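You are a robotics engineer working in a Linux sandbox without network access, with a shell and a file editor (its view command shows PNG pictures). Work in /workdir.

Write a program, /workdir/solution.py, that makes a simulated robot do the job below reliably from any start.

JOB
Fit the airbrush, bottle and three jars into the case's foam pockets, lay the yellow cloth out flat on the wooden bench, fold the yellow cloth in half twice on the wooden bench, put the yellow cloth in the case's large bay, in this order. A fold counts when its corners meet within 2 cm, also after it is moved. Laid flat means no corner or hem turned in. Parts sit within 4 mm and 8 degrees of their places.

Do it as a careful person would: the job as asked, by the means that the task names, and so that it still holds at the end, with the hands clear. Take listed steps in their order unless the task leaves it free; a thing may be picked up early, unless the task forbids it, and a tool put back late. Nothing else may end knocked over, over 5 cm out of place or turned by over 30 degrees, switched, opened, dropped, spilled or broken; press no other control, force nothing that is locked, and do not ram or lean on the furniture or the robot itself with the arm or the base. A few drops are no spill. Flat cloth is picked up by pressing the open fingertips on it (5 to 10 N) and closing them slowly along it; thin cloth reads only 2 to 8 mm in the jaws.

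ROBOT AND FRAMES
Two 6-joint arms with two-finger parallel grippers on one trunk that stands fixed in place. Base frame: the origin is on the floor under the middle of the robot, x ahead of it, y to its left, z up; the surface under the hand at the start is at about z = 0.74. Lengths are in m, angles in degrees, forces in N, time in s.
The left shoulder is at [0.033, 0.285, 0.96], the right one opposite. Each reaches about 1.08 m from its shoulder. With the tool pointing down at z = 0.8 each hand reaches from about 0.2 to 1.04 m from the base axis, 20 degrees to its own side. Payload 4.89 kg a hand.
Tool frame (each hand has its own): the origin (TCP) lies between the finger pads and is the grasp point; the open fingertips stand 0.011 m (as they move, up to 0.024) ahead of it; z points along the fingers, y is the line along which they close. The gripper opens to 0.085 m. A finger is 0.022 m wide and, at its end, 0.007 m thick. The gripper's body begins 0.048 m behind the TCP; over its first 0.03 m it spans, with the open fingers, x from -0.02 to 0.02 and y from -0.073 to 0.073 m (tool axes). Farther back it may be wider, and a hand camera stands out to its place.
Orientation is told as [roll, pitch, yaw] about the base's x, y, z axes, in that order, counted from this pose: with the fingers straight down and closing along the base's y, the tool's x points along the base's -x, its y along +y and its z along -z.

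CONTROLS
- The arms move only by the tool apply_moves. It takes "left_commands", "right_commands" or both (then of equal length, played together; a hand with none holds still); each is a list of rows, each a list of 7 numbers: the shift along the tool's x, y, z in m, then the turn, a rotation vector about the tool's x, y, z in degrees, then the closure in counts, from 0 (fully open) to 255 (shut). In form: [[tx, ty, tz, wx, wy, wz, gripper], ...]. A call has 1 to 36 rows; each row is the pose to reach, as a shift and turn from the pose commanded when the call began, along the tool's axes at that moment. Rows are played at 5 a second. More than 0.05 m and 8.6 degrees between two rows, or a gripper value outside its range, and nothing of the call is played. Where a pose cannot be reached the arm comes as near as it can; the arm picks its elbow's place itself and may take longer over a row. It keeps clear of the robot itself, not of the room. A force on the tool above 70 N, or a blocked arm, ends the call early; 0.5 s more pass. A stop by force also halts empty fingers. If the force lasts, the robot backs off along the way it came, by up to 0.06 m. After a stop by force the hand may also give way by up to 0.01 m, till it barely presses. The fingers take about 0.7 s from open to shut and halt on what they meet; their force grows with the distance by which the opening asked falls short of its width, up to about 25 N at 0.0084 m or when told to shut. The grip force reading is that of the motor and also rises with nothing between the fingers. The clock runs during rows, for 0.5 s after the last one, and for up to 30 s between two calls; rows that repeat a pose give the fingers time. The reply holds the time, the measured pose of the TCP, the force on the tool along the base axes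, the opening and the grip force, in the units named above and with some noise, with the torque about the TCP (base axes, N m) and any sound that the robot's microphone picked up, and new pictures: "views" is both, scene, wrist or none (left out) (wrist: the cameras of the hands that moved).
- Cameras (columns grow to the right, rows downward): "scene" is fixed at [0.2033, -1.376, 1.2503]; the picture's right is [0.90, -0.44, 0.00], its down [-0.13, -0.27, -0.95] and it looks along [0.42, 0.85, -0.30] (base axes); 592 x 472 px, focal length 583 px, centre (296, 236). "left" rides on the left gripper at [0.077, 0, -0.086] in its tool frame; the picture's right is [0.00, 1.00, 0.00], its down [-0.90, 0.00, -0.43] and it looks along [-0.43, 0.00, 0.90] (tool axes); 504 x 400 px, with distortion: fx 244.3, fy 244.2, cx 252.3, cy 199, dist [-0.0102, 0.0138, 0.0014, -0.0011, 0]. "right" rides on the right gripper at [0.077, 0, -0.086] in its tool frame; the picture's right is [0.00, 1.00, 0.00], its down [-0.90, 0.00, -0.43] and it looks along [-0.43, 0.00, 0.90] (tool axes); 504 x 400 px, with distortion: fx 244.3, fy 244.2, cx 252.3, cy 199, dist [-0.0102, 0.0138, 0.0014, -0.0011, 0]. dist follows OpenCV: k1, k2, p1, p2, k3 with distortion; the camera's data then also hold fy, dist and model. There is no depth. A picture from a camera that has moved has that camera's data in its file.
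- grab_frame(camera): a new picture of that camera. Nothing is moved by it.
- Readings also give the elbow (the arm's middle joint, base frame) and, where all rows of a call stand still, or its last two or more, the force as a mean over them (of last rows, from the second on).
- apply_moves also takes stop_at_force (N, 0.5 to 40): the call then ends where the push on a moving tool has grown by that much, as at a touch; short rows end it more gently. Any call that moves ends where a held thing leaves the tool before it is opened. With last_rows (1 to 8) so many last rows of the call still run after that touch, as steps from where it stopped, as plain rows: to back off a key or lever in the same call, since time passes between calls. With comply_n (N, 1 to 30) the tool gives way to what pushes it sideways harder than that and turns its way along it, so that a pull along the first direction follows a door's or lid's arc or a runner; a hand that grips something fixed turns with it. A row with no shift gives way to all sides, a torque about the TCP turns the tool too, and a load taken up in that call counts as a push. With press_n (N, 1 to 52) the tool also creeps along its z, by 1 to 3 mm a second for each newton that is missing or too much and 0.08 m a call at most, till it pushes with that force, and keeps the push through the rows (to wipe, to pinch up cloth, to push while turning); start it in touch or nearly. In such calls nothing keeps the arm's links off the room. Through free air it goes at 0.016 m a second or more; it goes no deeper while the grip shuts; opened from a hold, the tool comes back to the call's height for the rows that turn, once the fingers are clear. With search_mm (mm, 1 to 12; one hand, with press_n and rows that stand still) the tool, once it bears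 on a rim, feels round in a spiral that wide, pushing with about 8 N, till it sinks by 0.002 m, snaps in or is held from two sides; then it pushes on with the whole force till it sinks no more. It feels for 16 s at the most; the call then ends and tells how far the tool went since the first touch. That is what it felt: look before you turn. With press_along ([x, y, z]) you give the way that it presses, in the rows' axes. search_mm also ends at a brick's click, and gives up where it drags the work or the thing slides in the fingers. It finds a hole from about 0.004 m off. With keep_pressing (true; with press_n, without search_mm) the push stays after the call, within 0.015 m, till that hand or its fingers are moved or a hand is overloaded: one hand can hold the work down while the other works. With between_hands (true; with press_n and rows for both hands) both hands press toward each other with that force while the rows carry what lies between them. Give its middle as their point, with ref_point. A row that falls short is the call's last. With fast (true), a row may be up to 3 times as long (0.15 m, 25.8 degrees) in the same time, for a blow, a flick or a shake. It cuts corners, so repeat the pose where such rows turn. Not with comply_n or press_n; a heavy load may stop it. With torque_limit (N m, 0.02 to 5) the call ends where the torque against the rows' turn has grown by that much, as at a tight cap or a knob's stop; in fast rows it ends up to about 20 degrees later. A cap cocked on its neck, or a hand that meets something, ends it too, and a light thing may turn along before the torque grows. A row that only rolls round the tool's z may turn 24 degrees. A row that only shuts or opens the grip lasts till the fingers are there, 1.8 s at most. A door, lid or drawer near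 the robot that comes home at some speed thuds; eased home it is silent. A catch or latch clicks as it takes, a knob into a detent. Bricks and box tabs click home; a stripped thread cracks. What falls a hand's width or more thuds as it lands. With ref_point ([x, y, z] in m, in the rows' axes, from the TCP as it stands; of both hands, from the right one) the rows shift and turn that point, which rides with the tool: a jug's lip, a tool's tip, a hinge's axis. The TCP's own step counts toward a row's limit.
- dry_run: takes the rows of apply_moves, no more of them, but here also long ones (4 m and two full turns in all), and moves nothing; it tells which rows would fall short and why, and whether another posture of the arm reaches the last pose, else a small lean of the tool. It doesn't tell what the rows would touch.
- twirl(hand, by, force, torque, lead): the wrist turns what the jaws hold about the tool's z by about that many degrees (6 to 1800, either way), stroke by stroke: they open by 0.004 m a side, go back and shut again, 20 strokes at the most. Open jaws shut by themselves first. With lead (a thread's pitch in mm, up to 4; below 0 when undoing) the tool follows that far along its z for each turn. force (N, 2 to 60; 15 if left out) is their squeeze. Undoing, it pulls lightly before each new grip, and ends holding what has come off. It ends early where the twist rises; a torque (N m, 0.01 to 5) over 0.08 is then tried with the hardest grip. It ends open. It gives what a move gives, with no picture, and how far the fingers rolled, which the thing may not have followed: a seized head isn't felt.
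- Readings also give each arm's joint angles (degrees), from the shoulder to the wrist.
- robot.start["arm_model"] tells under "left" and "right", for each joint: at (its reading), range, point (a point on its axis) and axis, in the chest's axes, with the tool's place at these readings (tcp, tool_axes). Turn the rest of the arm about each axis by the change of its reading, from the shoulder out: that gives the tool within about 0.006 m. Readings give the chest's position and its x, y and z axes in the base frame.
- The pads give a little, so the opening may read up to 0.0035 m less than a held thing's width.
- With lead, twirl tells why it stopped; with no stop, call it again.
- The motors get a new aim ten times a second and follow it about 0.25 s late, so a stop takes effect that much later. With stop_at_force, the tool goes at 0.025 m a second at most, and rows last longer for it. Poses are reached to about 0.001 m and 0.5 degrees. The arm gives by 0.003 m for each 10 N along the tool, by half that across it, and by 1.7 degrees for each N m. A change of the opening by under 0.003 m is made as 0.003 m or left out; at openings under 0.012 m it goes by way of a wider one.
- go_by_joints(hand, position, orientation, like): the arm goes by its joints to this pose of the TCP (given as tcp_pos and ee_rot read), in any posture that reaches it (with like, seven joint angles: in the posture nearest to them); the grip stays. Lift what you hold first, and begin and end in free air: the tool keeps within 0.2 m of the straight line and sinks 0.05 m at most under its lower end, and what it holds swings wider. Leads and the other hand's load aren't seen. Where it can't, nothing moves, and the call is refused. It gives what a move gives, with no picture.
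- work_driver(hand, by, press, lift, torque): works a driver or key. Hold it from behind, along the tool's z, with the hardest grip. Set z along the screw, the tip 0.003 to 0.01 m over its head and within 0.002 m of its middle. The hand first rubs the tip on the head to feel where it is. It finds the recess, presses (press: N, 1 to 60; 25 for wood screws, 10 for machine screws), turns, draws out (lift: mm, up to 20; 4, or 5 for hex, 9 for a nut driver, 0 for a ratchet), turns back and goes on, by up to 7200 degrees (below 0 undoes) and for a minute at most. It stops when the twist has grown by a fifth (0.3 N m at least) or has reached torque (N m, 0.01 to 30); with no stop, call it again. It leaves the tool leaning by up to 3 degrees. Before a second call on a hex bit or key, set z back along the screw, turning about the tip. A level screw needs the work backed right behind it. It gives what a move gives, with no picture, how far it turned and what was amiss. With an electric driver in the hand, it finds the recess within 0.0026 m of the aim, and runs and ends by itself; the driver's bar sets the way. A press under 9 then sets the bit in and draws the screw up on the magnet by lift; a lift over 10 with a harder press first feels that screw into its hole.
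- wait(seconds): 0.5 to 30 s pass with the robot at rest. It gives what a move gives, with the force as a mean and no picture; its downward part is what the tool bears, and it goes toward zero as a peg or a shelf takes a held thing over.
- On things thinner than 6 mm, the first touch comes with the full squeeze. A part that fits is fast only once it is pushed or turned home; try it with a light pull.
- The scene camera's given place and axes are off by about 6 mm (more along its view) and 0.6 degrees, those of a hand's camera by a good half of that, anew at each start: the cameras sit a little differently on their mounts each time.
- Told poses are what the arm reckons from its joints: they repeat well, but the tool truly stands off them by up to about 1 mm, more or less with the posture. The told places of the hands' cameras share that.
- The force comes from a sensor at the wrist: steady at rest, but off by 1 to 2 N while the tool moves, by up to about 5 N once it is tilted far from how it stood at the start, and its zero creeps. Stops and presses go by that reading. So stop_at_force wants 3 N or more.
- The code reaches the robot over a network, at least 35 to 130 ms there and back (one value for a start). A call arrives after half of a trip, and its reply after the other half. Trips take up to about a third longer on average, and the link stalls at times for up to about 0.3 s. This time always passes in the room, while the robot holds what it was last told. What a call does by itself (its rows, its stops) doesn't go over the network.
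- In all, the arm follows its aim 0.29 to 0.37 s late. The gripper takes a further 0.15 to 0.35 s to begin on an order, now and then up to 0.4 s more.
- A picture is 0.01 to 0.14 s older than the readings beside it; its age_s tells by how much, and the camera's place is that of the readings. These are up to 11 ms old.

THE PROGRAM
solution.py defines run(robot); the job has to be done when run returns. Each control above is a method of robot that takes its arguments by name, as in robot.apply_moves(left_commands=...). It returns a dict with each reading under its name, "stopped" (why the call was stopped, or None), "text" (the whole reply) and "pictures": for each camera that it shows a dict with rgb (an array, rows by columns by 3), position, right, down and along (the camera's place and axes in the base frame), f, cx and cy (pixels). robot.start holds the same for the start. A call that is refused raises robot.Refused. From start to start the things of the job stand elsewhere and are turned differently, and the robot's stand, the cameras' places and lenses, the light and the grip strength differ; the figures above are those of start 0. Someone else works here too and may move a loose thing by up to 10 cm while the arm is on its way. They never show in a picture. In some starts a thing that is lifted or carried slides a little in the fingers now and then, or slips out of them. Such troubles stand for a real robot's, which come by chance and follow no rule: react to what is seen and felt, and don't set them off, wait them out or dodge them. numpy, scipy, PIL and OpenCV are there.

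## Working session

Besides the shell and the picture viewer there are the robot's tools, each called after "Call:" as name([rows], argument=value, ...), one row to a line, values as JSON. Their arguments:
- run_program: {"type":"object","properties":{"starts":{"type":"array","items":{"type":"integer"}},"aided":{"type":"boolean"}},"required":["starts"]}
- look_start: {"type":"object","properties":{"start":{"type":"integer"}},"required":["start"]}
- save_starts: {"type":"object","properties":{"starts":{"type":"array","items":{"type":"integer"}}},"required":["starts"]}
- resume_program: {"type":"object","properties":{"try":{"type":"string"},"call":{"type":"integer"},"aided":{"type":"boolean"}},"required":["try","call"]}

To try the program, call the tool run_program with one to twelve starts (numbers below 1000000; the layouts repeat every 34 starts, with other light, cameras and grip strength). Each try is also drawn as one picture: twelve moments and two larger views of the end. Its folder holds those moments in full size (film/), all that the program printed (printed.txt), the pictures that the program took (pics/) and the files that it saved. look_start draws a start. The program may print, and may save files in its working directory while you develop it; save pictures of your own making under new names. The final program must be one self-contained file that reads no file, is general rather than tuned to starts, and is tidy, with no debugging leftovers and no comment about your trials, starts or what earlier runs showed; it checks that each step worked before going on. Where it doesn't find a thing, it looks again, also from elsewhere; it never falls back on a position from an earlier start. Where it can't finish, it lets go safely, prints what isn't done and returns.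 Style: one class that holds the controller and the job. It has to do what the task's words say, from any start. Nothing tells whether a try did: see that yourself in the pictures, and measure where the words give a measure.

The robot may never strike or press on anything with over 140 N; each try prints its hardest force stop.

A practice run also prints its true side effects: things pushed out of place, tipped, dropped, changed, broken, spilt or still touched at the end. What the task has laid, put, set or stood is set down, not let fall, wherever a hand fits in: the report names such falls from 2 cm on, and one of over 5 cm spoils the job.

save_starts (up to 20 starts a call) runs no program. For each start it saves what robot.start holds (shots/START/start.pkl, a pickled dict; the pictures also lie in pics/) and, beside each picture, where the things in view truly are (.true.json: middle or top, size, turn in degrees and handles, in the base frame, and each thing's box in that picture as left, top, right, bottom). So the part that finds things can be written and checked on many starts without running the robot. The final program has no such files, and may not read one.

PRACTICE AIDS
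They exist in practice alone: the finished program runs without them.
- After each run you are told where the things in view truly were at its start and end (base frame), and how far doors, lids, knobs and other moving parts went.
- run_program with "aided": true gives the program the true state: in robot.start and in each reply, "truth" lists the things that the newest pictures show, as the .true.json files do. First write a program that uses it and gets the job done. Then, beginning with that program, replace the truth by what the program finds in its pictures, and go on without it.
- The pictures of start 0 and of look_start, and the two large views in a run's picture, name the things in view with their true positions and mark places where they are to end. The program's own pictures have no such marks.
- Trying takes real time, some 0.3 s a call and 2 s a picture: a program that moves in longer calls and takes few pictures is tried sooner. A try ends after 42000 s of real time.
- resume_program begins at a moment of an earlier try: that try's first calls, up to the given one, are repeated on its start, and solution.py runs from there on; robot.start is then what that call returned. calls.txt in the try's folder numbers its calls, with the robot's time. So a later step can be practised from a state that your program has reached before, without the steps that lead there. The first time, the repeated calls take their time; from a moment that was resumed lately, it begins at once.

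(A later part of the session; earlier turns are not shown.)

```bash
cd /workdir; ls; ls runs | tail -15; wc -l src/*.py; cat src/80_cloth.py
```

```text
exp
final_v1.py
pics
runs
shots
solution.py
src
src_b056
src_c065
src_pre064
src_v1
start0
tools
v
065_start155
065_start158
065_start159
066_start179
066_start189
066_start24
066_start25
066_start26
066_start27
066_start28
066_start29
066_start30
066_start31
066_start32
066_start33
   160 src/00_head.py
    41 src/05_camera.py
   105 src/06_colour.py
    81 src/07_edges.py
   109 src/08_things.py
   234 src/09_parts.py
   159 src/09_shape.py
    36 src/10_class.py
    98 src/20_arm.py
   168 src/30_motion.py
   112 src/40_look.py
   333 src/50_pack.py
    67 src/60_space.py
   146 src/70_air.py
   220 src/75_lay.py
   440 src/80_cloth.py
   168 src/dev.py
  2677 total
    # ------------------------------------------------------------------ laying the cloth out flat

    def bite(self, shape):
        """Takes the cloth by a lobe of it; gives the hand."""
        inner = shape.inner[::37]
        depth = np.linalg.norm(inner[:, None] - shape.rim[::5], axis=2).min(axis=1)
        merit = np.linalg.norm(inner - shape.middle, axis=1) - 3 * np.maximum(0.028 - depth, 0) + np.minimum(self.free(inner, 0.02), 0.06)
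        for point in self.bitten[-3:] + [tip.p for tip in tips(shape) if roughness(tip) < 0.012]:
            merit -= 0.08 * (np.linalg.norm(inner - point, axis=1) < 0.05)
        order = np.argsort(-merit)
        for uneven, p in [*itertools.product((0.001, 0.009), inner[order[:40:2]]), *itertools.product((0.009,), inner[order[40::2]])]:
            for hand in sorted(HANDS, key=lambda hand: abs(norm(p - self.arms[hand].base) - 0.6)):
                for grips in self.grip_choices({hand: (p, np.cross(UP, unit(p - shape.middle)))}, 0.06, uneven):
                    self.bitten.append(p)
                    if not self.pinch(grips, 0.06, 7):
                        raise Trouble("the jaws missed the cloth")
                    return hand
        raise Trouble("the cloth is out of reach")

    def open_edges(self, shape, spines):
        """Stands for scooping at the edges of cloth that lies in layers, each with its way out; those farthest from its folds first."""
        box, found = bounds(shape), []
        for out, side in itertools.product((*box.axes.T[:2], *-box.axes.T[:2]), (1, -1)):
            along, half = nearest_side(box, side * np.cross(UP, out))
            edge = crossings(shape, box.middle + max(half - 0.047, 0) * along, out)[0]
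            hands = sorted(HANDS, key=lambda hand: abs(norm(edge - self.arms[hand].base) - 0.6))
            choices = [stands for hand in hands for stands in self.stands({hand: edge - TOP_LAYER.inset * out}, out, TOP_LAYER.opening)]
            found += [(edge @ sum(spines), stands, out) for stands in choices[:1] if all(out @ spine < 0.7 for spine in spines)]
        return [entry[1:] for entry in sorted(found, key=lambda entry: entry[0])]

    def take_up(self, shape):
        """Takes the cloth in one hand, by its top layer alone where it is known to lie doubled; gives the hand."""
        spines, self.layered, layer = self.layered, [], Record(**vars(TOP_LAYER))
        for attempt in range(5 if len(spines) == 1 else 0):
            edges = self.open_edges(shape, spines)[:2]
            if not edges:
                break
            stands, out = edges[attempt % len(edges)]
            (hand,) = stands
            if self.scoop(stands, out, layer):
                return hand
            layer.thick += 0.0004 if self.opening(hand) <= HOLDS_CLOTH else -0.0004
            self.unscoop(stands, out, layer.opening - 0.004)
            shape = self.see_cloth(looks=1)
        return self.bite(shape)

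    def open_out(self, shape):
        """Lays the crumpled cloth down as a triangle, keeps one end in hand, and spreads it by that end and a free corner."""
        holder = self.take_up(shape)
        self.through([self.within_arms({holder: lifted(self.pose(holder), 0.24)})])
        grips = {hand: self.pose(hand) for hand in self.find_diagonal(holder)}
        outline = rim_of([(0.02, 0.235), (0.02, -0.235), (-0.25, -0.05), (-0.25, 0.05)])
        lay = next(filter(self.can_lay, self.lays([(grips, 0), (grips, 180)], outline, 0.22, final=False)), None)
        if lay is None:
            raise Trouble("there is no room to lay the cloth down")
        self.drag(lay)
        if len(grips) == 1:
            self.layered = [toward(lay.out)]
            return self.release(grips, toward(lay.out))
        apex = lay.end - 0.22 * toward(lay.out)
        hand = min(HANDS, key=lambda hand: abs(norm((apex - self.arms[hand].base)[:2]) - 0.6))
        self.holding = OTHER[hand]
        self.release([hand], toward(lay.out))
        held = Record(p=at_height(self.pose(self.holding)[0], 0))
        crease = unit(at_height(lay.end, 0) - held.p)
        for _ in range(3):
            self.cloth_at = (2 * apex + self.pose(hand)[0]) / 3
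            shape = self.see_cloth(0.33, looks=1)
            corners = [tip for tip in tips(shape) if 0.21 < norm(tip.p - held.p) < 0.355 and tip.angle > 55]
            twins = len(corners) > 1 and np.ptp([(tip.p - held.p) @ crease for tip in corners]) > 0.045
            corners.sort(key=(lambda tip: (tip.p - held.p) @ crease) if twins else roughness)
            if not any(self.spread({hand: tip, self.holding: held}, shape, 0.29, twins and tip is corners[0]) for tip in corners):
                break
            if not self.holding:
                return
        raise Trouble("no free corner of the cloth was to be had")

    def best_sides(self, shape, crosswise=False):
        """The sides by which to take the nearly open cloth, the best first: whole hems across from what is amiss."""
        found = sides(shape)
        amiss = lambda side: min([0.06] + [other.fault for other in found if other.inward @ side.inward < -0.7])
        rank = lambda side: side.fault - 0.15 * amiss(side) - 0.002 * side.inward @ self.led + 0.02 * crosswise * abs(side.inward @ self.led)
        return sorted(found, key=rank)

    @staticmethod
    def shared_out(ends):
        """The ways to share two places out between the hands."""
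        return [dict(zip(HANDS, pair)) for pair in sorted((ends, ends[::-1]), key=lambda pair: pair[1].p[1] - pair[0].p[1])
                if unit(pair[0].p - pair[1].p)[1] > -0.3]

    def lay_again(self, shape, hems, over=False):
        """Spreads the nearly open cloth anew, by the first of some hems that the hands can take; False where there is none."""
        return any(self.spread(corners, shape, 0.27, False, over) for side in hems for corners in self.shared_out(side.ends))

    def tug(self, side, pulls=(0.1, 0.08, 0.06), least_gap=-0.02):
        """Slides the cloth along by one hem, so that pleats and what is tucked under roll out; False where there is no room."""
        line, hem = np.cross(UP, side.inward), (side.middle, turn(UP, heading(-side.inward)))
        on_hem = lambda tip: tip.p + 0.007 * side.inward + 0.036 * line * np.sign(line @ (side.middle - tip.p))
        square, goals = oblong(CLOTH_SIDE, CLOTH_SIDE, CLOTH_SIDE), []
        for pull, drift, swing in itertools.product(pulls, (0, 0.012, -0.012, 0.024, -0.024), (0, 4, -4, 8, -8)):
            p, R = placed(hem, (np.array([pull, drift, 0]), turn(UP, swing)))
            gap = self.free(p + square @ R.T).min()
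            if gap > least_gap:
                goals.append((min(gap, 0.012) + 0.2 * pull - 0.1 * abs(drift) - 4e-4 * abs(swing), p, R))
        choices = [grips for corners in self.shared_out(side.ends)
                   for grips in self.grip_choices({hand: (on_hem(tip), line) for hand, tip in corners.items()}, 0.04)]
        for (_, *goal), grips in itertools.product(sorted(goals, key=lambda entry: -entry[0]), choices[:2]):
            shifts = {hand: placed(goal, relative(hem, grip))[0] - grip[0] for hand, grip in grips.items()}
            ends = {hand: (p + shifts[hand], R) for hand, (p, R) in grips.items()}
            tracks = np.linspace([p for p, _ in grips.values()], [p for p, _ in ends.values()], 8)
            if self.free(tracks).min() > 0.014 and self.leeway_through([ends]) > 0.004:
                self.touch_down(grips, 0.04, 5)
                self.rub(shifts, (0.04, 0.04), 5, 8)
                self.cloth_at = at_height(placed(goal, ([-CLOTH_SIDE / 2, 0, 0], np.eye(3)))[0], self.top)
                return True
        return False

    def draw_flat(self, shape):
        """Sets a fingertip on each of two facing hems, where the cloth is shortest, and draws them apart; False where that is of no use."""
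        box, found = bounds(shape), []
        for way, offset, share in itertools.product(box.axes.T[:2], (0, 0.133, -0.133), np.linspace(0, 1, 5)):
            line = Record(way=way, aside=offset * np.cross(UP, way))
            ends = crossings(shape, box.middle + line.aside, way)
            lack = CLOTH_SIDE + 0.004 - norm(ends[0] - ends[1])
            use = lack - 0.03 * sum(abs(other.way @ way) > 0.7 and norm(other.aside - line.aside) < 0.07 for other in self.drawn)
            places, shifts = ends + np.outer([-0.006, 0.006], way), np.outer([share, share - 1], way) * (lack + 0.022)
            line.ends, line.middle = [Record(p=p, shift=shift) for p, shift in zip(places, shifts)], box.middle + shifts.mean(axis=0)
            gap = self.free(line.middle + oblong(CLOTH_SIDE / 2 + 0.01, CLOTH_SIDE + 0.02, CLOTH_SIDE) @ turn(UP, heading(way)).T).min()
            if use > 0.005 and lack < 0.1 and self.free(np.linspace(places, places + shifts, 10)).min() > 0.014:
                found.append((use - 0.08 * abs(offset) + 0.5 * min(gap, 0.01) - 0.004 * abs(share - 0.5), line))
        for _, line in sorted(found, key=lambda entry: -entry[0]):
            for pair in self.shared_out(line.ends):
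                for grips in self.grip_choices({hand: (end.p, line.way) for hand, end in pair.items()}, 0.0):
                    glides = {hand: 0.035 * unit(end.p - pair[OTHER[hand]].p) for hand, end in pair.items()}
                    if self.leeway_through([{hand: (p - glides[hand], R) for hand, (p, R) in grips.items()},
                                            {hand: (p + pair[hand].shift, R) for hand, (p, R) in grips.items()}]) > 0.004:
                        self.touch_down(grips, 0.0, 6, glides)
                        self.rub({hand: end.shift for hand, end in pair.items()}, (0.0, 0.0), 6, 9)
                        self.cloth_at = at_height(line.middle, self.top)
                        self.drawn.append(line)
                        return True
        return False

    def spread(self, corners, shape, depth, lengthwise=False, over=False):
        """Lifts the cloth by two neighbouring corners and lays it out trailing; False where the hands have no room for that.

        Beside another layer a corner is pinched on a narrow strip; with lengthwise, on the strip along the hem that is to be held.
        With over, the cloth's other face comes up, and the held hem is left folded back."""
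        line = unit(corners["left"].p - corners["right"].p)
        inward = np.cross(UP, line) * np.sign(np.cross(UP, line) @ (shape.middle - corners["left"].p))
        places = {}
        for hand in self.idle():
            along, across = sorted((turn(UP, way) @ -corners[hand].out for way in (45, -45)), key=lambda side: side @ inward, reverse=bool(lengthwise))
            places[hand] = corners[hand].p + (STRIP_IN if self.holding else SIDE_IN) * along + (HEM_IN + PINCH / 2) * across, across
        choices = [{**{hand: self.pose(hand) for hand in HANDS}, **grips} for grips in self.grip_choices(places, PINCH)[:2]]
        holds = [({hand: squared(pose, inward if lengthwise and hand in places else line) for hand, pose in grips.items()},
                  heading(inward if over else -inward)) for grips in choices]
        lay = self.plan_spread(holds, depth)
        if lay is None or lay.gap < -0.025:
            return False
        grips = choices[[hold is lay.grips for hold, _ in holds].index(True)]
        if not self.pinch({hand: grips[hand] for hand in places}, PINCH):
            self.unpinch(list(places))
            return True
        self.holding = None
        start = {hand: way[0] for hand, way in self.drag_way(lay).items()}
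        onward = ((start["left"][0] + start["right"][0] - grips["left"][0] - grips["right"][0]) / 2 + 0.14 * inward) / 2
        steps = [self.within_arms({hand: (at_height(p + shift, self.top + z), R) for hand, (p, R) in lay.grips.items()})
                 for shift, z in ((0.08 * inward, 0.17), (onward, depth + 0.05))]
        self.through(steps, speed=0.17)
        self.carry_to(start)
        if len(places) == 1 or norm(corners["left"].p - corners["right"].p) < CLOTH_SIDE - 0.005:
            self.stretch()
        lay.hold = {hand: (unit(p) * (self.span() - 0.0005) / 2, R) for hand, (p, R) in lay.hold.items()}
        self.drag(lay)
        self.led, self.tugs, self.drawn, self.folded_back = toward(lay.out), 0, [], over
        if over:
            self.land(HANDS, 0.02 * self.led)
            self.release(HANDS, self.led)
        else:
            self.smooth_out(self.led)
        self.cloth_at = lay.end - 0.08 * self.led
        return True

    # ------------------------------------------------------------------ folding and stowing

    def corner_is_true(self, corner, a, b, layers):
        """Strokes a corner flat and feels its thickness: whether none of its layers is turned in and all reach to its tip."""
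        plan = self.plan_feel(corner, a, b)
        if plan is None:
            return True
        glide, stroke = 0.003 + layers * LAYER, (0.04 if layers == 1 else 0.008) * (a + b)
        self.come({plan.hand: (plan.whole[0] - stroke + 0.02 * UP, plan.whole[1])}, 0.0)
        whole = self.feel(plan.hand, plan.whole, stroke, glide)
        ground = self.feel(plan.hand, plan.bare)
        tips = ((self.feel(plan.hand, tip, 0.006 * (a + b), glide) - ground) / LAYER for tip in plan.tips[:layers - 1])
        return (whole - ground) / LAYER < layers + 0.75 and (layers == 1 or any(tip > layers - 0.55 for tip in tips))

    def corners_are_true(self, shape, spines):
        """Feels those corners of the outline where the cloth's own corners are to lie."""
        box = bounds(shape)
        ways = [(a * box.axes[:, 0], b * box.axes[:, 1]) for a, b in ((1, 1), (1, -1), (-1, -1), (-1, 1))]
        return all(self.corner_is_true(corner_of(shape, a, b), a, b, 2 ** len(spines))
                   for a, b in ways if all((a + b) @ spine < 0 for spine in spines))

    def fold_holds(self, shape):
        """Ways to pinch the flat cloth at both ends of a middle line, each with the heading in which to lay it then."""
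        box, holds = bounds(shape), []
        for across in (*box.axes.T[:2], *-box.axes.T[:2]):
            line, half = nearest_side(box, np.cross(UP, across))
            ends = [Record(p=crossings(shape, box.middle + way * (half - FOLD_IN) * line, across).mean(axis=0)) for way in (1, -1)]
            for pair in self.shared_out(ends):
                choices = self.grip_choices({hand: (end.p, across) for hand, end in pair.items()}, PINCH)
                holds += [(grips, heading(across)) for grips in choices[:1]]
        return holds

    def fold_once(self, shape, spines):
        """Lifts the flat cloth by its middle line and lays it down doubled.

        Like the next two steps, it gives the sides on which the cloth's folds then lie, or None where there is no room."""
        depth = (CLOTH_SIDE - PINCH) / 2
        can_turn = functools.cache(lambda finish, out, *end: self.plan_turn(
            Record(middle=end + (CLOTH_SIDE / 4 - depth) * toward(out), axes=turn(UP, out), size=CLOTH_SIDE * np.array([0.5, 1.04])), toward(out), finish))
        outline = oblong(depth + 0.025, depth + 0.077, CLOTH_SIDE + 0.04)
        lays = self.lays(self.fold_holds(shape), outline, depth, slide=0.06, sag=0.0, height=0.031, course=90, enough=0.005)
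        lay = next((lay for finish, some in ((True, lays[:60]), (False, lays)) for lay in some
                    if lay.gap > 0 and can_turn(finish, lay.out, *lay.end) and self.can_lay(lay)), None)
        if lay is None:
            return None
        if not self.pinch(lay.grips, PINCH):
            self.unpinch(HANDS)
            return spines
        self.through([moved(lay.grips, 0.12 * UP), self.within_arms(moved(lay.grips, (depth + 0.03) * UP))], speed=0.12)
        self.drag(lay)
        self.release(HANDS, toward(lay.out))
        self.missed = []
        return [toward(lay.out)]

    def can_scoop(self, edge, out):
        """Whether there is bare bench for a finger outside an edge."""
        return self.free(edge + 0.016 * out + np.outer([0.011, -0.011], np.cross(UP, out))).min() > 0.002

    def plan_turn(self, box, spine, finish):
        """The roomiest way to turn one end of the doubled cloth over onto the other, such that it can be stowed then; or None.

        The jaws open while they still lean, and draw out level over the far end, so that they don't drag the cloth along."""
        (spine, half_width), found = nearest_side(box, spine), []
        widths = [0.008, 0.016] + [0.024] * 11
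        for side, hand in itertools.product((1, -1), HANDS):
            way, half = nearest_side(box, side * np.cross(UP, spine))
            radius = half - TWO_LAYERS.inset - 0.004
            for stands in self.stands({hand: box.middle + (TWO_LAYERS.inset - half) * way}, -way, TWO_LAYERS.opening):
                arc = [self.edge_poses(moved(stands, radius * (1 - np.cos(t)) * way), way, 0.011 + 0.6 * radius * np.sin(t),
                                       np.interp(t, [0, np.pi], [-TWO_LAYERS.lean, TURNING_LEAN])) for t in np.linspace(0, np.pi, 7)]
                off = [self.edge_poses(moved(stands, (2 * radius + 0.075 * t) * way), -way, 0.011, np.interp(t, [0, 0.8], [-TURNING_LEAN, 0]), width)
                       for t, width in zip(np.clip(np.arange(-4, 9) / 8, 0, 1), widths)]
                tall = [thing for thing in self.boxes.values() if thing.top > self.top + 0.01]
                room = min(self.leeway_through(arc + off[4::4]), *(self.hand_room(hand, step[hand], widths[-1], tall) for step in off[4::2]))
                if room > 0.003 and self.can_scoop(box.middle - half * way, -way):
                    folded = Record(middle=box.middle + half / 2 * way, axes=turn(UP, heading(way)), size=np.array([half, 2 * half_width]))
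                    merit = min(room, 0.02) - 0.03 * sum(way @ other > 0.7 for other in self.missed)
                    found.append((merit, Record(stands=stands, way=way, arc=arc[1:], off=off, widths=widths, folded=folded,
                                                curl=box.middle + (half - 0.008) * way + (0.047 - half_width) * spine)))
        return next((plan for _, plan in sorted(found, key=lambda entry: -entry[0]) if self.plan_stow(plan.folded, [spine, -plan.way], finish)), None)

    def fold_again(self, shape, spines):
        """Scoops up one end of the doubled cloth, turns it over onto the other, and pats it flat."""
        plan = self.plan_turn(bounds(shape), spines[0], True) or self.plan_turn(bounds(shape), spines[0], False)
        if plan is None or len(self.missed) > 1:
            return None
        if not self.scoop(plan.stands, -plan.way, TWO_LAYERS):
            self.unscoop(plan.stands, -plan.way, TWO_LAYERS.opening - 0.004)
            self.missed.append(plan.way)
            return spines
        self.through(plan.arc, speed=0.13)
        self.play(per_hand(plan.off), {hand: [self.counts(width) for width in plan.widths] for hand in plan.stands})
        self.pat(plan.curl, plan.way, 0.025)
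        self.cloth_at = at_height(plan.folded.middle, self.top)
        return spines + [-plan.way]

    def plan_draw(self, apex, out, aside, pulls):
        """Grips on the stowed cloth's doubly folded corner, and the longest shift by which they can draw it back; or None."""
        for pull, share, hand, closing in itertools.product(pulls, (0.2, 0.0), HANDS[::-1], (out, aside)):
            shift = -pull * (out + share * aside)
            for ends in self.grip_choices({hand: (apex + 0.011 * (out + aside) + shift, closing)}, 0.0):
                if self.leeway_through([ends, moved(ends, -shift)]) > 0.003:
                    return moved(ends, -shift), shift
        return None

    def plan_stow(self, box, spines, finish):
        """The way to take the folded cloth by its hems and lay it trailing into the bay that turns it least; or None.

        Held near a corner, it trails askew, which is allowed for. With finish, there has to be room to draw it flat and to feel its corners."""
        (way, half), (aside, half_width) = (nearest_side(box, -spine) for spine in spines)
        across, depth = (half_width - 0.047) * aside, 2 * half - FOUR_LAYERS.inset
        bay = self.case[0] + self.case[1] @ BAY_MIDDLE
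        line = np.linspace(box.middle, bay, 20)
        high = max(thing.top for thing in self.boxes.values() if outside(thing, line).min() < 0.14) - self.top + depth + 0.04
        up = [(-0.3 * depth, 0.7 * depth), (-0.7 * depth, depth), (-0.7 * depth, high)]
        down = [(-depth - 0.085, high), (-depth - 0.085, depth + 0.035), (-depth - 0.05, depth + 0.005), (-depth, depth - 0.012), (0.006, 0.034)]
        found = []
        for half_turn in (0, 180):
            swing = wrap(heading(self.case[1][:, 0]) + half_turn - heading(way) + STOW_SKEW * np.cross(way, aside)[2])
            frame = turn(UP, swing)
            end, out, side = bay + frame @ ((BAY_SIZE[0] / 2 - STOW_OPENING - 0.016) * way + across - 0.005 * aside), frame @ way, frame @ aside
            if finish and not (self.plan_draw(end - (depth + 0.014) * out - (2 * half_width - 0.055) * side, out, side, [0.026])
                               and self.plan_feel(end + 0.025 * out + 0.038 * side, out, side)):
                continue
            for hand in HANDS:
                for stands in self.stands({hand: box.middle + (half - FOUR_LAYERS.inset) * way + across}, way, FOUR_LAYERS.opening):
                    ends = {hand: (end, frame @ stands[hand][1])}
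                    peel = [self.edge_poses(moved(stands, x * way), way, z, 0) for x, z in up]
                    lay = [{hand: on_edge(end + x * out + z * UP, ends[hand][1], out, 0)} for x, z in down]
                    room = self.leeway_through(peel + lay + [self.edge_poses(ends, out, 0.004, 0, STOW_OPENING)])
                    if room > 0.003 and self.can_scoop(box.middle + half * way + across, way):
                        found.append((abs(swing) - 2000 * min(room, 0.012), Record(stands=stands, way=way, peel=peel, lay=lay, ends=ends, out=out, side=side)))
        return min(found, key=lambda entry: entry[0], default=(0, None))[1]

    def stow(self, shape, spines):
        """Scoops the folded cloth up, lays it into the bay, and draws it back there, so that the hems that were held lie flat."""
        if not self.check_case(self.close_up(self.case[0], self.top + 0.2)):
            self.cloth_at = None
            raise Trouble("the case isn't where it was")
        plan = self.plan_stow(bounds(shape), spines, True) or self.plan_stow(bounds(shape), spines, False)
        if plan is None or len(self.missed) > 2:
            return None
        if not self.scoop(plan.stands, plan.way, FOUR_LAYERS):
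            self.unscoop(plan.stands, plan.way, STOW_OPENING)
            self.missed.append(plan.way)
            return spines
        self.through(plan.peel, speed=0.12)
        self.keep_hold(plan.stands)
        self.through(plan.lay[:2], speed=0.13, turn_speed=30)
        self.cloth_at = self.case[0] + self.case[1] @ BAY_MIDDLE
        self.through(plan.lay[2:], speed=0.1)
        self.unscoop(plan.ends, plan.out, STOW_OPENING)
        for least in (0.012, 0.02):
            shape = self.see_cloth(0.3)
            out, side = (nearest_side(bounds(shape), way)[0] for way in (plan.out, plan.side))
            draw = self.plan_draw(corner_of(shape, -out, -side), out, side, np.arange(0.04, least - 0.001, -0.004))
            if draw is None:
                break
            self.touch_down(draw[0], 0.0, 5)
            self.rub(dict.fromkeys(draw[0], draw[1]), (0.0, 0.0), 5, 8)
        return [-plan.out, -plan.side]

    def in_bay(self, shape):
        return bool(np.all(np.abs(((shape.rim - self.case[0]) @ self.case[1] - BAY_MIDDLE)[:, :2]) < np.array(BAY_SIZE) / 2 + 0.008))

    def flatten(self, shape, vain):
        """One step toward the cloth lying flat: draws while they help, then two tugs, else another lay; a new start after many in vain.

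        A crease that tucks a hem under at every lay stands up once the cloth is turned over, and can be stroked flat then."""
        share, box = shape.area / CLOTH_SIDE ** 2, bounds(shape)
        gained, self.share = share > self.share + 0.015, share
        hems = lambda fault, crosswise=False: [side for side in self.best_sides(shape, crosswise) if side.fault < fault]
        trailing = lambda fault: [side for side in hems(fault) if side.inward @ self.led > 0.8]
        if self.folded_back and self.lay_again(shape, trailing(0.15)):
            return
        if not neat(shape, 0, 1) and share > 0.8 and max(box.excess, box.lack) < 0.035 and (gained or len(self.drawn) < 2) and self.draw_flat(shape):
            return
        self.tugs += 1
        if self.tugs == 1 and share > 0.7 and any(map(self.tug, trailing(0.04)[:1])):
            return
        if self.tugs <= 2 and share > 0.9 and any(map(self.tug, hems(0.04)[:1])):
            return
        self.lays_made += 1
        if self.lays_made % 2 == 0 and share > 0.85 and self.lay_again(shape, hems(0.02), over=True):
            return
        if share < 0.58 or self.lays_made > 5 or not self.lay_again(shape, hems(0.1 if share > 0.66 else 0.03, vain > 8)):
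            self.lays_made = 0
            self.open_out(shape)

    def slide_clear(self, shape):
        """Slides the flat cloth off the bench's edge or a thing that it lies on; False where it lies clear, or can't be slid."""
        gap = self.free(shape.rim).min()
        if gap > -0.005 or self.tugs > 3:
            return False
        self.tugs += 1
        return any(self.tug(side, (0.025, 0.04, 0.06), least) for least in (0.0, gap + 0.007) for side in self.best_sides(shape))

    def put_cloth_away(self):
        """Takes the cloth on, step by step, from whatever state it is seen in; the longer that takes, the more is let pass."""
        spines, vain, strict_till = [], 0, self.reading["clock"] + STRICT_TIME
        for _ in range(CLOTH_STEPS):
            late = max(self.reading["clock"] - strict_till, 0) / SPARE_TIME
            if late > 1 and not spines:
                break
            try:
                if self.cloth_at is None:
                    self.survey()
                    if self.cloth_at is None:
                        break
                see = functools.partial(self.see_cloth, 0.3 if len(spines) == 2 else 0.41)
                shape, after = see(), None
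                slack = 1 + 0.02 * max(vain - 14, 0) + 2 * late
                if neat(shape, len(spines), slack):
                    if not spines and self.slide_clear(shape):
                        continue
                    if spines or self.free(shape.rim).min() > -0.014 * slack ** 2:
                        true = self.corners_are_true(shape, spines) or self.corners_are_true(see(), spines) or late > 0
                        shape = see()
                        if len(spines) == 2 and self.in_bay(shape) and true:
                            return
                        if true:
                            print("the cloth lies", ("flat", "folded once", "folded twice")[len(spines)])
                            after = (self.fold_once, self.fold_again, self.stow)[len(spines)](shape, spines)
                self.layered = spines or self.layered
                spines, vain = after or [], 0 if after else vain + 1
                if after is None:
                    self.flatten(shape, vain)
            except self.setbacks as trouble:
                print("trying again:", trouble)
                self.put_down()
        raise Trouble("the cloth isn't folded in the bay")

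    def do_cloth(self):
        self.make_room()
        try:
            self.put_cloth_away()
        finally:
            self.put_case_back()

    def check_all(self):
        """Looks whether the parts are still in their pockets, and fits in again what isn't."""
        if not self.check_pockets(range(len(PLACES))):
            self.pack()

    def run(self):
        steps = [("finding the way round", self.calibrate), ("fitting the parts into their pockets", self.pack),
                 ("laying out, folding and stowing the cloth", self.do_cloth), ("the last check of the pockets", self.check_all)]
        try:
            while steps:
                steps[0][1]()
                steps.pop(0)
        except self.setbacks as trouble:
            print(f"stopped, since {trouble}; not done:", ", ".join(name for name, _ in steps))
        self.put_down()
        self.travel(self.others_parked({}), brisk=True)
```

```bash
cd /workdir; cat src/50_pack.py src/60_space.py
```

```text
    # ------------------------------------------------------------------ packing the parts

    def place_of(self, index):
        return seated(index, self.case)

    def packed_parts(self):
        return [self.place_of(index) for index in self.packed]

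    def note_packed(self, indices):
        """Notes which pockets are filled, and what stands up from them."""
        self.packed = set(indices)
        self.boxes = {name: box for name, box in self.boxes.items() if isinstance(name, str)}
        self.boxes.update({index: part_box(self.place_of(index)) for index in self.packed})

    def stands_empty(self, index, views):
        """Whether a pocket's orange floor shows."""
        place = self.place_of(index)
        floor = at_height(place.p, self.top + POCKET_FLOOR) + (np.linspace(-0.05, 0.05, 21)[:, None] * place.R[:, 0] if index == 0 else 0.007 * RING)
        shares = [sample(tinted(view, "orange") * view.seen, project(view, floor)).mean() for view in views]
        return max(shares) > 0.35

    def sits(self, part, index):
        """Whether a part is where one of the pockets would hold it."""
        place, axis = self.place_of(index), 0 if part.kind is AIRBRUSH else 2
        off = middle_of(part) - middle_of(place)
        return (part.kind is place.kind and norm(off[:2]) < 0.0045 and -0.008 < off[2] < 0.006
                and degrees_between(part.R[:, axis], place.R[:, axis]) < 7)

    def misfit(self, index, views):
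        """The part that lies on a pocket without sitting in it; or None."""
        place = self.place_of(index)
        if place.kind is AIRBRUSH:
            starts = [(place.p + 0.007 * UP, place.R @ turn(toward(way), 9)) for way in range(0, 360, 90)]
            fits = [refine_part(AIRBRUSH, views, *start) for start in [(place.p, place.R)] + starts]
            part = max(fits, key=lambda fit: fit.score + 0.04 * (fit is fits[0]))
            if part.score > 0.55:
                return None if self.sits(part, index) else self.grounded(part, views)
        near = lambda p: outside(part_box(place), p) < 0.04
        return next((part for part in self.loose_parts(views, near) if outside(part_box(part), place.p) < 0.015), None)

    def loose_parts(self, views, wanted):
        """The parts that the views show outside the pockets."""
        on_bench = lambda p: self.bench.near < p[0] < self.bench.far and self.bench.right < p[1] < self.bench.left + 0.02 and wanted(p)
        on_foam = lambda p: outside(case_boxes(self.case)[1], p) < 0.02 and wanted(p)
        found = [Record(**{**vars(part), "kind": JAR}) for model, where, least in ((JAR_ON_FOAM, on_foam, 0.7), (JAR_ON_HEAD, on_bench, 0.6))
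                 for part in find_parts(model, views, self.top, where) if part.score > least]
        found = distinct(found + [part for kind in KINDS for part in find_parts(kind, views, self.top, on_bench)])
        doubtful = lambda part: part.score < 0.7 and any(outside(part_box(other), middle_of(part)) < 0.008 for other in self.packed_parts())
        return [self.grounded(part, views) for part in found
                if not doubtful(part) and not any(self.sits(part, index) for index in range(len(PLACES)))]

    def ground(self, points, margin=0.0):
        """The height of what things rest on at the points."""
        under = [box for name, box in self.boxes.items() if name == "board"] + case_boxes(self.case)[:2]
        return np.max([np.where(outside(box, points) < margin, box.top, self.top) for box in under], axis=0)

    def grounded(self, part, views):
        """A part as it was found, put on what it rests on where it is about there; steady if it lies true on that."""
        kind, p, R = part.kind, part.p, part.R
        flat = kind is AIRBRUSH or lying(part)
        feet = p + np.array([[-0.04, 0, 0], [0.02, 0, 0]]) @ R.T if kind is AIRBRUSH else middle_of(part)[None]
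        ground, tilt = self.ground(feet).max(), degrees_between(R[:, 2], UP)
        over = middle_of(part)[2] - ground - (kind.radius if flat else kind.length / 2)
        steady = min(tilt, abs(tilt - 90)) < (20 if kind is AIRBRUSH else 8) and over < 0.005
        if steady:
            R = turn(UP, heading(R[:, 2])) @ turn([0, 1, 0], 90) if lying(part) else turn(UP, heading(R[:, 0]))
            p = middle_of(part) - over * UP - (kind is not AIRBRUSH) * kind.length / 2 * R[:, 2]
        return Record(**{**vars(part), "p": p, "R": R}, views=views, steady=steady and self.ground(feet, -0.004).min() == ground)

    def search_parts(self, round_number):
        """Looks for the loose parts all over the bench; later rounds also look from nearer by and into the case."""
        views = self.survey()
        if self.case is None:
            raise Trouble("the case isn't to be seen")
        self.note_packed(index for index in range(len(PLACES)) if not self.stands_empty(index, views))
        if round_number:
            shift = 0.04 * (round_number % 3 - 1)
            views = self.sweep([(x + shift, left, left - 0.5) for x, left in itertools.product((0.36, 0.5, 0.64, 0.78), (0.5, 0.25))], 0.22)
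        self.parts = self.loose_parts(views, lambda p: round_number > 0 or outside(self.boxes["case"], p) > 0)

    def inspect(self, point):
        """Looks closely at a place and notes the parts round it; gives those."""
        top = max([box.top for box in map(part_box, self.parts) if outside(box, point) < 0.02], default=self.top)
        views = self.close_up(point, max(top + 0.065, self.top + 0.13))
        found = self.loose_parts(views, lambda p: norm((p - point)[:2]) < 0.13)
        self.parts = distinct(found + [part for part in self.parts if norm((middle_of(part) - point)[:2]) > 0.05])
        return [part for part in found if any(part is kept for kept in self.parts)]

    def obstacles(self, but):
        """Boxes for all that fingers must keep off, but for one part."""
        parts = [part for part in self.parts if part is not but] + self.packed_parts()
        at_home = but.kind is AIRBRUSH and norm((but.p - self.place_of(0).p)[:2]) < 0.008
        return ([box for name, box in self.boxes.items() if name == "board"] + [part_box(part) for part in parts],
                [] if at_home else case_boxes(self.case))

    def hand_room(self, hand, pose, opening, boxes):
        """Clearance of an arm and its fingers; height over a thing counts fourfold."""
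        gap = min(self.room(hand, *pose, others=boxes), self.apart(self.others_parked({hand: pose})))
        points = pose[0] + finger_points(opening) @ pose[1].T
        return min(gap, 4 * (points[:, 2].min() - self.top),
                   *(np.maximum(outside(box, points), 4 * (points[:, 2] - box.top)).min() for box in boxes))

    def bare(self, points):
        """How far points are from anything but bare wood."""
        return sample(self.bench.bare, ((np.asarray(points) - self.bench.grid[0, 0])[..., 1::-1]) / MAP_STEP)

    def grips_on(self, part):
        """Ways to take a part, the best first: the hand, its pose, the part's pose with it, and the fingers' slant to the part."""
        kind, axis = part.kind, part.R[:, 2]
        if kind is AIRBRUSH:
            choices = [(part.R, 0, behind, flip, 0) for behind in (0.0048, 0.0025) for flip in (0, 180)]
        elif lying(part):
            R = turn(UP, heading(axis)) @ turn([0, 1, 0], degrees_between(axis, UP))
            choices = [(R @ turn(UP, roll), slant, kind.radius * share, flip, min(abs(slant - 45), 25) + 2 * abs(roll))
                       for slant, share, flip, roll in itertools.product((45, 35, 55, 65, 90, 110), (0.5, 0.2), (0, 180), (0, 18, -18))]
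            choices += [(R @ turn(UP, roll), 90, 0.003, flip, 80) for roll in (0, 15, -15, 30, -30) for flip in (90, -90) if kind is JAR]
        elif axis[2] < 0:
            choices = [(turn(UP, yaw) @ turn([0, 1, 0], 180), slant, kind.radius * share, flip, abs(slant - 135))
                       for yaw, slant, share, flip in itertools.product(range(0, 360, 30), (135, 150), (0.4, 0.1), (0, 180))]
        else:
            R = turn(np.cross(UP, axis), degrees_between(axis, UP)) if axis[2] < 0.99 else np.eye(3)
            choices = [(R @ turn(UP, yaw), 0, 0.0, 0, 0) for yaw in range(0, 360, 15)]
            choices += [(R @ turn(UP, yaw), 25, 0.002, flip, 60) for yaw in range(0, 360, 30) for flip in (0, 180)]
        boxes, found = sum(self.obstacles(part), []), []
        for hand, (R, slant, behind, flip, cost) in itertools.product(HANDS, choices):
            axes = R @ turn([0, 1, 0], -slant) @ tool(yaw=flip)
            width, place = (kind.length, kind.length / 2 * UP) if flip % 180 else (2 * kind.radius, kind.grip_at)
            grip = backed((part.p + part.R @ place, axes), finger_reach(width) - behind)
            if self.room(hand, *grip) < -0.004:
                continue
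            gap = min(self.hand_room(hand, backed(grip, back), width + 0.016, boxes) for back in (0, 0.035, 0.07))
            if gap > -0.004:
                roll = abs(self.posture(hand, *grip).joints[5])
                merit = min(gap, 0.009) + 0.6 * behind - 1e-4 * cost - 1e-5 * roll
                found.append((merit, Record(hand=hand, pose=grip, held=relative(grip, (part.p, R)), slant=slant, gap=gap, width=width)))
        found = [grip for _, grip in sorted(found, key=lambda entry: -entry[0])]
        return [grip for grip in found if grip.gap > 0.003] or found

    @staticmethod
    def tool_for(held, pose):
        """The tool's pose that puts what it holds at a pose."""
        R = pose[1] @ held[1].T
        return pose[0] - R @ held[0], R

    def carry_way(self, kind, start, end):
        """Waypoints that carry a part just clear of what lies between two poses."""
        line = np.linspace(start[0], end[0], 20)
        boxes = [*self.boxes.values(), *([self.heap] if self.heap else []), *map(part_box, self.parts + self.packed_parts())]
        tops = [box.top for box in boxes if outside(box, line).min() < max(0.07, 0.7 * kind.length) and outside(box, start[0]) > -0.1]
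        height = max(max(tops, default=self.top) + 0.015 + kind.hang, start[0][2] + 0.025, end[0][2] + 0.04)
        return [(at_height(p, height), R) for p, R in (start, end)]

    def can_carry(self, kind, hand, start, end):
        way = [start] + self.carry_way(kind, start, end)
        legs = self.between(hand, way[1], way[2])[0]
        rows = {hand: [legs(t) for t in np.linspace(0, 1, 12)], OTHER[hand]: [self.park(OTHER[hand])] * 12}
        return self.leeway(rows) > 0.004

    def pocket_for(self, part, grips):
        """A grip and an empty pocket that the part can go to straight away, with its turn there; or None."""
        kind = part.kind
        if lying(part) or not part.steady:
            return None
        yaws = (0,) if kind is AIRBRUSH else (0, 180, 20, -20, 160, -160)
        for grip, index, yaw in itertools.product(grips, range(len(PLACES)), yaws):
            if PLACES[index][0] is kind and index not in self.packed and not grip.slant:
                place = self.place_of(index)
                end = self.tool_for(grip.held, (place.p, place.R @ turn(UP, yaw)))
                if (self.hand_room(grip.hand, end, grip.width + 0.012, self.obstacles(part)[0]) > 0.004
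                        and self.room(grip.hand, *lifted(end, 0.12), margin=6.0) > 0.01 and self.can_carry(kind, grip.hand, grip.pose, end)):
                    return grip, index, yaw
        return None

    def spot_for(self, part, grips):
        """A grip, and the part's pose on bare wood that both hands reach: standing if it can be stood. Or None."""
        kind, grid = part.kind, self.bench_grid(0.02)
        grid = grid[self.within_reach("left", grid, 0.36, 0.86) & self.within_reach("right", grid, 0.36, 0.86)]
        boxes = sum(self.obstacles(part), [])
        for grip in [grip for grip in grips if grip.slant < 90][:5] + [grip for grip in grips if grip.slant >= 90][:5]:
            goals = []
            for yaw in range(0, 360, 30):
                R = turn(UP, yaw) @ turn([0, 1, 0], 90 * (grip.slant >= 90))
                height = kind.radius if kind is AIRBRUSH or grip.slant >= 90 else 0.0
                ends = np.array([-0.065, 0, 0.065])[:, None] * R[:, 0] if kind is AIRBRUSH else np.array([0, kind.length])[:, None] * R[:, 2]
                under = grid[:, None] + np.vstack([ends, -0.06 * (R @ grip.held[1].T)[:, 2]])
                gap = np.min([self.bare(under) + 0.02 * (np.arange(len(ends) + 1) == len(ends))] + [outside(box, under) for box in boxes], axis=(0, 2))
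                merit = np.minimum(gap, 0.075) - 0.03 * np.linalg.norm(grid[:, :2] - [0.55, 0], axis=1) - 0.02 * R[0, 2]
                goals += [(merit[k], (grid[k] + height * UP, R)) for k in np.argsort(-merit)[:24:2] if gap[k] > kind.radius + 0.012]
            for _, goal in sorted(goals, key=lambda entry: -entry[0])[:80]:
                end = self.tool_for(grip.held, goal)
                if (min(self.hand_room(grip.hand, backed(end, back), grip.width + 0.016, boxes) for back in (0, 0.05)) > 0.008
                        and self.can_carry(kind, grip.hand, grip.pose, end)):
                    return grip, goal
        return None

    def take(self, part, grip):
        """Closes the jaws on a part, if it is still where it was."""
        kind, hand, self.held_width = part.kind, grip.hand, grip.width
        self.come({hand: backed(grip.pose, 0.07)}, grip.width + 0.016 + np.clip(2 * grip.gap - 0.012, 0, 0.008))
        view = add_marks(self.look(hand))
        seen = refine_part(part.model, part.views + [view], part.p, part.R)
        if part_scores(part.model, [view], seen.p[None], seen.R)[0] < 0.3:
            raise Trouble(f"the {kind.name} has moved")
        p = grip.pose[0] + (middle_of(seen) - middle_of(part)) * [1, 1, 0]
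        if not self.go(hand, p, speed=0.025, stop_at_force=6) and norm(self.pose(hand)[0] - p) > 0.004:
            self.move({hand: [backed(self.pose(hand), 0.06)]}, speed=0.06)
            raise Trouble(f"the fingers met something on the way to the {kind.name}")
        self.jaws([hand], 0.0, rows=3)
        self.jaws([hand], 0.0)
        if not self.holds(hand):
            self.let_go(hand)
            raise Trouble(f"the jaws missed the {kind.name}")

    def holds(self, hand):
        return -0.007 < self.opening(hand) - self.held_width < 0.004

    def let_go(self, hand):
        self.jaws([hand], max(self.opening(hand), self.held_width) + 0.013, rows=3)
        self.rest()
        self.move({hand: [backed(self.pose(hand), 0.065)]}, speed=0.08)

    def bring(self, hand, kind, end):
        """Carries a held part till the tool is over a pose, and looks."""
        if not self.move({hand: self.carry_way(kind, self.pose(hand), end)}, speed=0.15, turn_speed=36) or not self.holds(hand):
            raise Trouble(f"the {kind.name} was lost on the way")
        return self.look(hand)

    def lower(self, hand, end):
        """Lowers the tool toward a pose, feeling its way over the last stretch; gives how far short it stopped."""
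        if self.move({hand: [(at_height(end[0], self.pose(hand)[0][2]), end[1]), lifted(end, 0.022)]}, speed=0.06, turn_speed=20):
            self.move({hand: [lifted(end, -0.006)]}, speed=0.01, stop_at_force=5)
        return self.pose(hand)[0][2] - end[0][2]

    def set_down(self, part, grip, goal):
        """Sets a held part down on bare wood; False where something is in the way there."""
        end = self.tool_for(grip.held, goal)
        view = self.bring(grip.hand, part.kind, end)
        held = Record(kind=part.kind, p=goal[0] + self.pose(grip.hand)[0] - end[0], R=goal[1])
        hide(view, [body + way for body in part_bodies(held) for way in (0.008 * RING[::6] - 0.005 * UP)])
        pixels = project(view, at_height(goal[0], self.top) + (part.kind.radius + 0.008) * RING)
        seen = sample(view.seen, pixels) > 0.99
        if (sample(tinted(view, "wood") ** 0.3, pixels)[seen] < 0.3).sum() > 4:
            return False
        if self.lower(grip.hand, end) > 0.015:
            return False
        self.let_go(grip.hand)
        self.parts.append(Record(kind=part.kind, p=goal[0], R=goal[1], score=1.0))
        return True

    def fit_in(self, part, grip, index, yaw):
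        """Puts a held part into a pocket; False where it doesn't go in."""
        hand, kind = grip.hand, part.kind
        end = lambda: self.tool_for(grip.held, (self.place_of(index).p, self.case[1] @ turn(UP, yaw)))
        for _ in range(2):
            view = self.bring(hand, kind, end())
            p, R = placed(self.pose(hand), grip.held)
            if not self.check_case([view], [Record(kind=kind, p=p, R=R)]):
                return False
            short = self.lower(hand, end())
            if 0.003 < short < 0.02 and self.holds(hand):
                self.play_pressing({hand: [self.pose(hand)] * 3}, 8, search_mm=4)
            if self.pose(hand)[0][2] - end()[0][2] < 0.005 or not self.holds(hand):
                self.let_go(hand)
                return True
        return False

    def check_pockets(self, indices):
        """Looks whether some pockets hold their parts as they should, and takes out a part that sits badly."""
        places = [self.place_of(index) for index in indices]
        for height in (CLEAR_HEIGHT, CLEAR_HEIGHT + 0.05):
            views = [add_marks(view) for view in self.close_up(np.mean([place.p for place in places], axis=0), self.top + height)]
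            if self.check_case(views):
                break
        else:
            raise Trouble("the case has moved")
        self.note_packed(self.packed - {index for index in indices if self.stands_empty(index, views)})
        for index in self.packed & set(indices):
            part = self.misfit(index, views)
            if part:
                self.note_packed(self.packed - {index})
                self.advance(part)
                return False
        return self.packed.issuperset(indices)

    def advance(self, part):
        """Takes a part one step on: into its pocket, or else to where it is better to be had. False if it is hemmed in."""
        grips = self.grips_on(part)
        plan = self.pocket_for(part, grips) or self.spot_for(part, grips)
        if not plan:
            return False
        grip, into_pocket = plan[0], len(plan) == 3
        self.take(part, grip)
        self.parts = [other for other in self.parts if other is not part]
        origin = self.pose(grip.hand)
        if not (self.fit_in if into_pocket else self.set_down)(part, *plan):
            self.bring(grip.hand, part.kind, origin)
            self.lower(grip.hand, origin)
            self.let_go(grip.hand)
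            raise Trouble(f"the {part.kind.name} couldn't be put where it was to go")
        if into_pocket:
            self.note_packed(self.packed | {plan[1]})
            self.check_pockets([plan[1]])
        return True

    def pack(self):
        """Fits all parts into their pockets."""
        searches, put_off, stale = 0, [], True
        for _ in range(PACK_STEPS):
            missing = [kind for index, (kind, _) in enumerate(PLACES) if index not in self.packed]
            due = [part for kind in missing for part in sorted(self.parts, key=lambda part: -part.score) if part.kind is kind]
            try:
                if stale or (missing and not due):
                    if searches > 4:
                        break
                    searches, stale = searches + 1, False
                    self.search_parts(searches - 1)
                elif not missing:
                    if self.check_pockets(range(len(PLACES))):
                        return
                else:
                    part = min(due, key=lambda part: sum(norm(middle_of(part) - p) < 0.03 for p in put_off) - (part.score == 1))
                    put_off.append(middle_of(part))
                    found = [new for new in self.inspect(put_off[-1]) if new.kind is part.kind and norm((middle_of(new) - put_off[-1])[:2]) < 0.05]
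                    if found and self.advance(found[0]):
                        searches, put_off = 0, []
                    stale = not found and part.score > 0.6
            except self.setbacks as trouble:
                print("trying again:", trouble)
                self.put_down()
                stale = True
        raise Trouble("not every part is in its pocket")


    # ------------------------------------------------------------------ room on the bench

    def free(self, points, lowest=0.0, edge=True):
        """Level distance of points from the bench's ends and from all that stands higher than so much on it."""
        x, y = points[..., 0], points[..., 1]
        gaps = [self.bench.far - x, self.bench.left - y, y - self.bench.right] + [x - self.bench.near] * edge
        return np.min(gaps + [outside(box, points) for box in self.boxes.values() if box.top > self.top + lowest], axis=0)

    def free_map(self, lowest=0.0, edge=True):
        """The same as free, as a function that is quick for very many points."""
        table = self.free(np.moveaxis(np.mgrid[0:1.3:0.003, -0.9:0.9:0.003], 0, -1), lowest, edge)
        return lambda points: table[tuple(np.moveaxis(np.clip(np.rint((points[..., :2] + [0, 0.9]) / 0.003), 0, np.array(table.shape) - 1).astype(int), -1, 0))]

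    def bench_grid(self, step):
        x, y = np.mgrid[max(self.bench.near, 0.3):1.0:step, -0.45:0.55:step]
        return np.column_stack([x.ravel(), y.ravel(), np.full(x.size, self.top)])

    def within_reach(self, hand, points, nearest=0.33, farthest=0.88):
        span = np.linalg.norm((points - self.arms[hand].base)[..., :2], axis=-1)
        return (span > nearest) & (span < farthest)

    def push(self, name, away, most, from_bay=False):
        """Slides the board or the case, square to its sides, by so much at the most and not off the bench."""
        box = self.boxes[name]
        axes = turn(UP, box.yaw)
        side = int(np.argmax(np.abs(away @ axes)))
        way = axes[:, side] * np.sign(away @ axes[:, side])
        margins = box.middle[:2] - np.abs(axes[:2, :2]) @ box.half - [self.bench.near, self.bench.right + 0.03]
        distance = min([most] + [margin / -part for margin, part in zip(margins, way) if part < -0.01])
        wall, opening = (axes @ BAY_MIDDLE @ way + BAY_SIZE[side] / 2, 0.04) if from_bay else (-box.half[side], 0.075)
        for hand in sorted(HANDS, key=lambda hand: norm(box.middle - self.arms[hand].base)):
            for grips in self.grip_choices({hand: (box.middle + (wall - 0.021) * way, np.cross(UP, way))}, opening, uneven=0.009):
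                p, R = lifted(grips[hand], 0.0025)
                if distance > 0.008 and self.room(hand, p + (0.01 + distance) * way + 0.1 * UP, R) > 0:
                    self.come({hand: (p + 0.03 * UP, R)}, opening)
                    self.go(hand, p, speed=0.025, stop_at_force=6)
                    start = self.pose(hand)[0]
                    self.shift([hand], (0.01 + distance) * way, speed=0.02, stop_at_force=25)
                    box.middle = box.middle + max((self.pose(hand)[0] - start) @ way - 0.01, 0) * way
                    self.case = at_height(self.boxes["case"].middle, self.top), self.case[1]
                    self.note_packed(self.packed)
                    self.shift([hand], -0.01 * way, speed=0.05)
                    self.rise([hand])
                    return

    def make_room(self):
        """Widens the space between the board and the case, where the cloth wouldn't lie free in it."""
        self.case_from = self.boxes["case"].middle
        grips = self.abreast(np.array([0.55, 0.0, self.top + 0.3]), CLOTH_SIDE - 2 * SIDE_IN)
        for name, other in (("board", "case"), ("case", "board")):
            lay = self.plan_spread([(grips, 0), (grips, 180)], 0.27)
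            lack = ROOM_WANTED - (lay.gap if lay else -0.02)
            if "board" in self.boxes and lack > 0.008:
                here = self.boxes[name].middle
                most = min(3.5 * lack, 0.13) if name == "case" else MOST_SHIFT - norm(here - self.homes[name])
                self.push(name, here - self.boxes[other].middle, most, from_bay=name == "case")
                self.survey()

    def put_case_back(self):
        """Slides the case back, where making room has left it far from its place."""
        for _ in range(3):
            here = self.boxes["case"].middle
            if norm(here - self.homes["case"]) < MOST_SHIFT or norm(here - self.case_from) < 0.015:
                return
            self.push("case", self.case_from - here, norm(here - self.case_from))
            self.check_case(self.close_up(self.case[0], self.top + 0.2))
        raise Trouble("the case isn't back in its place")
```

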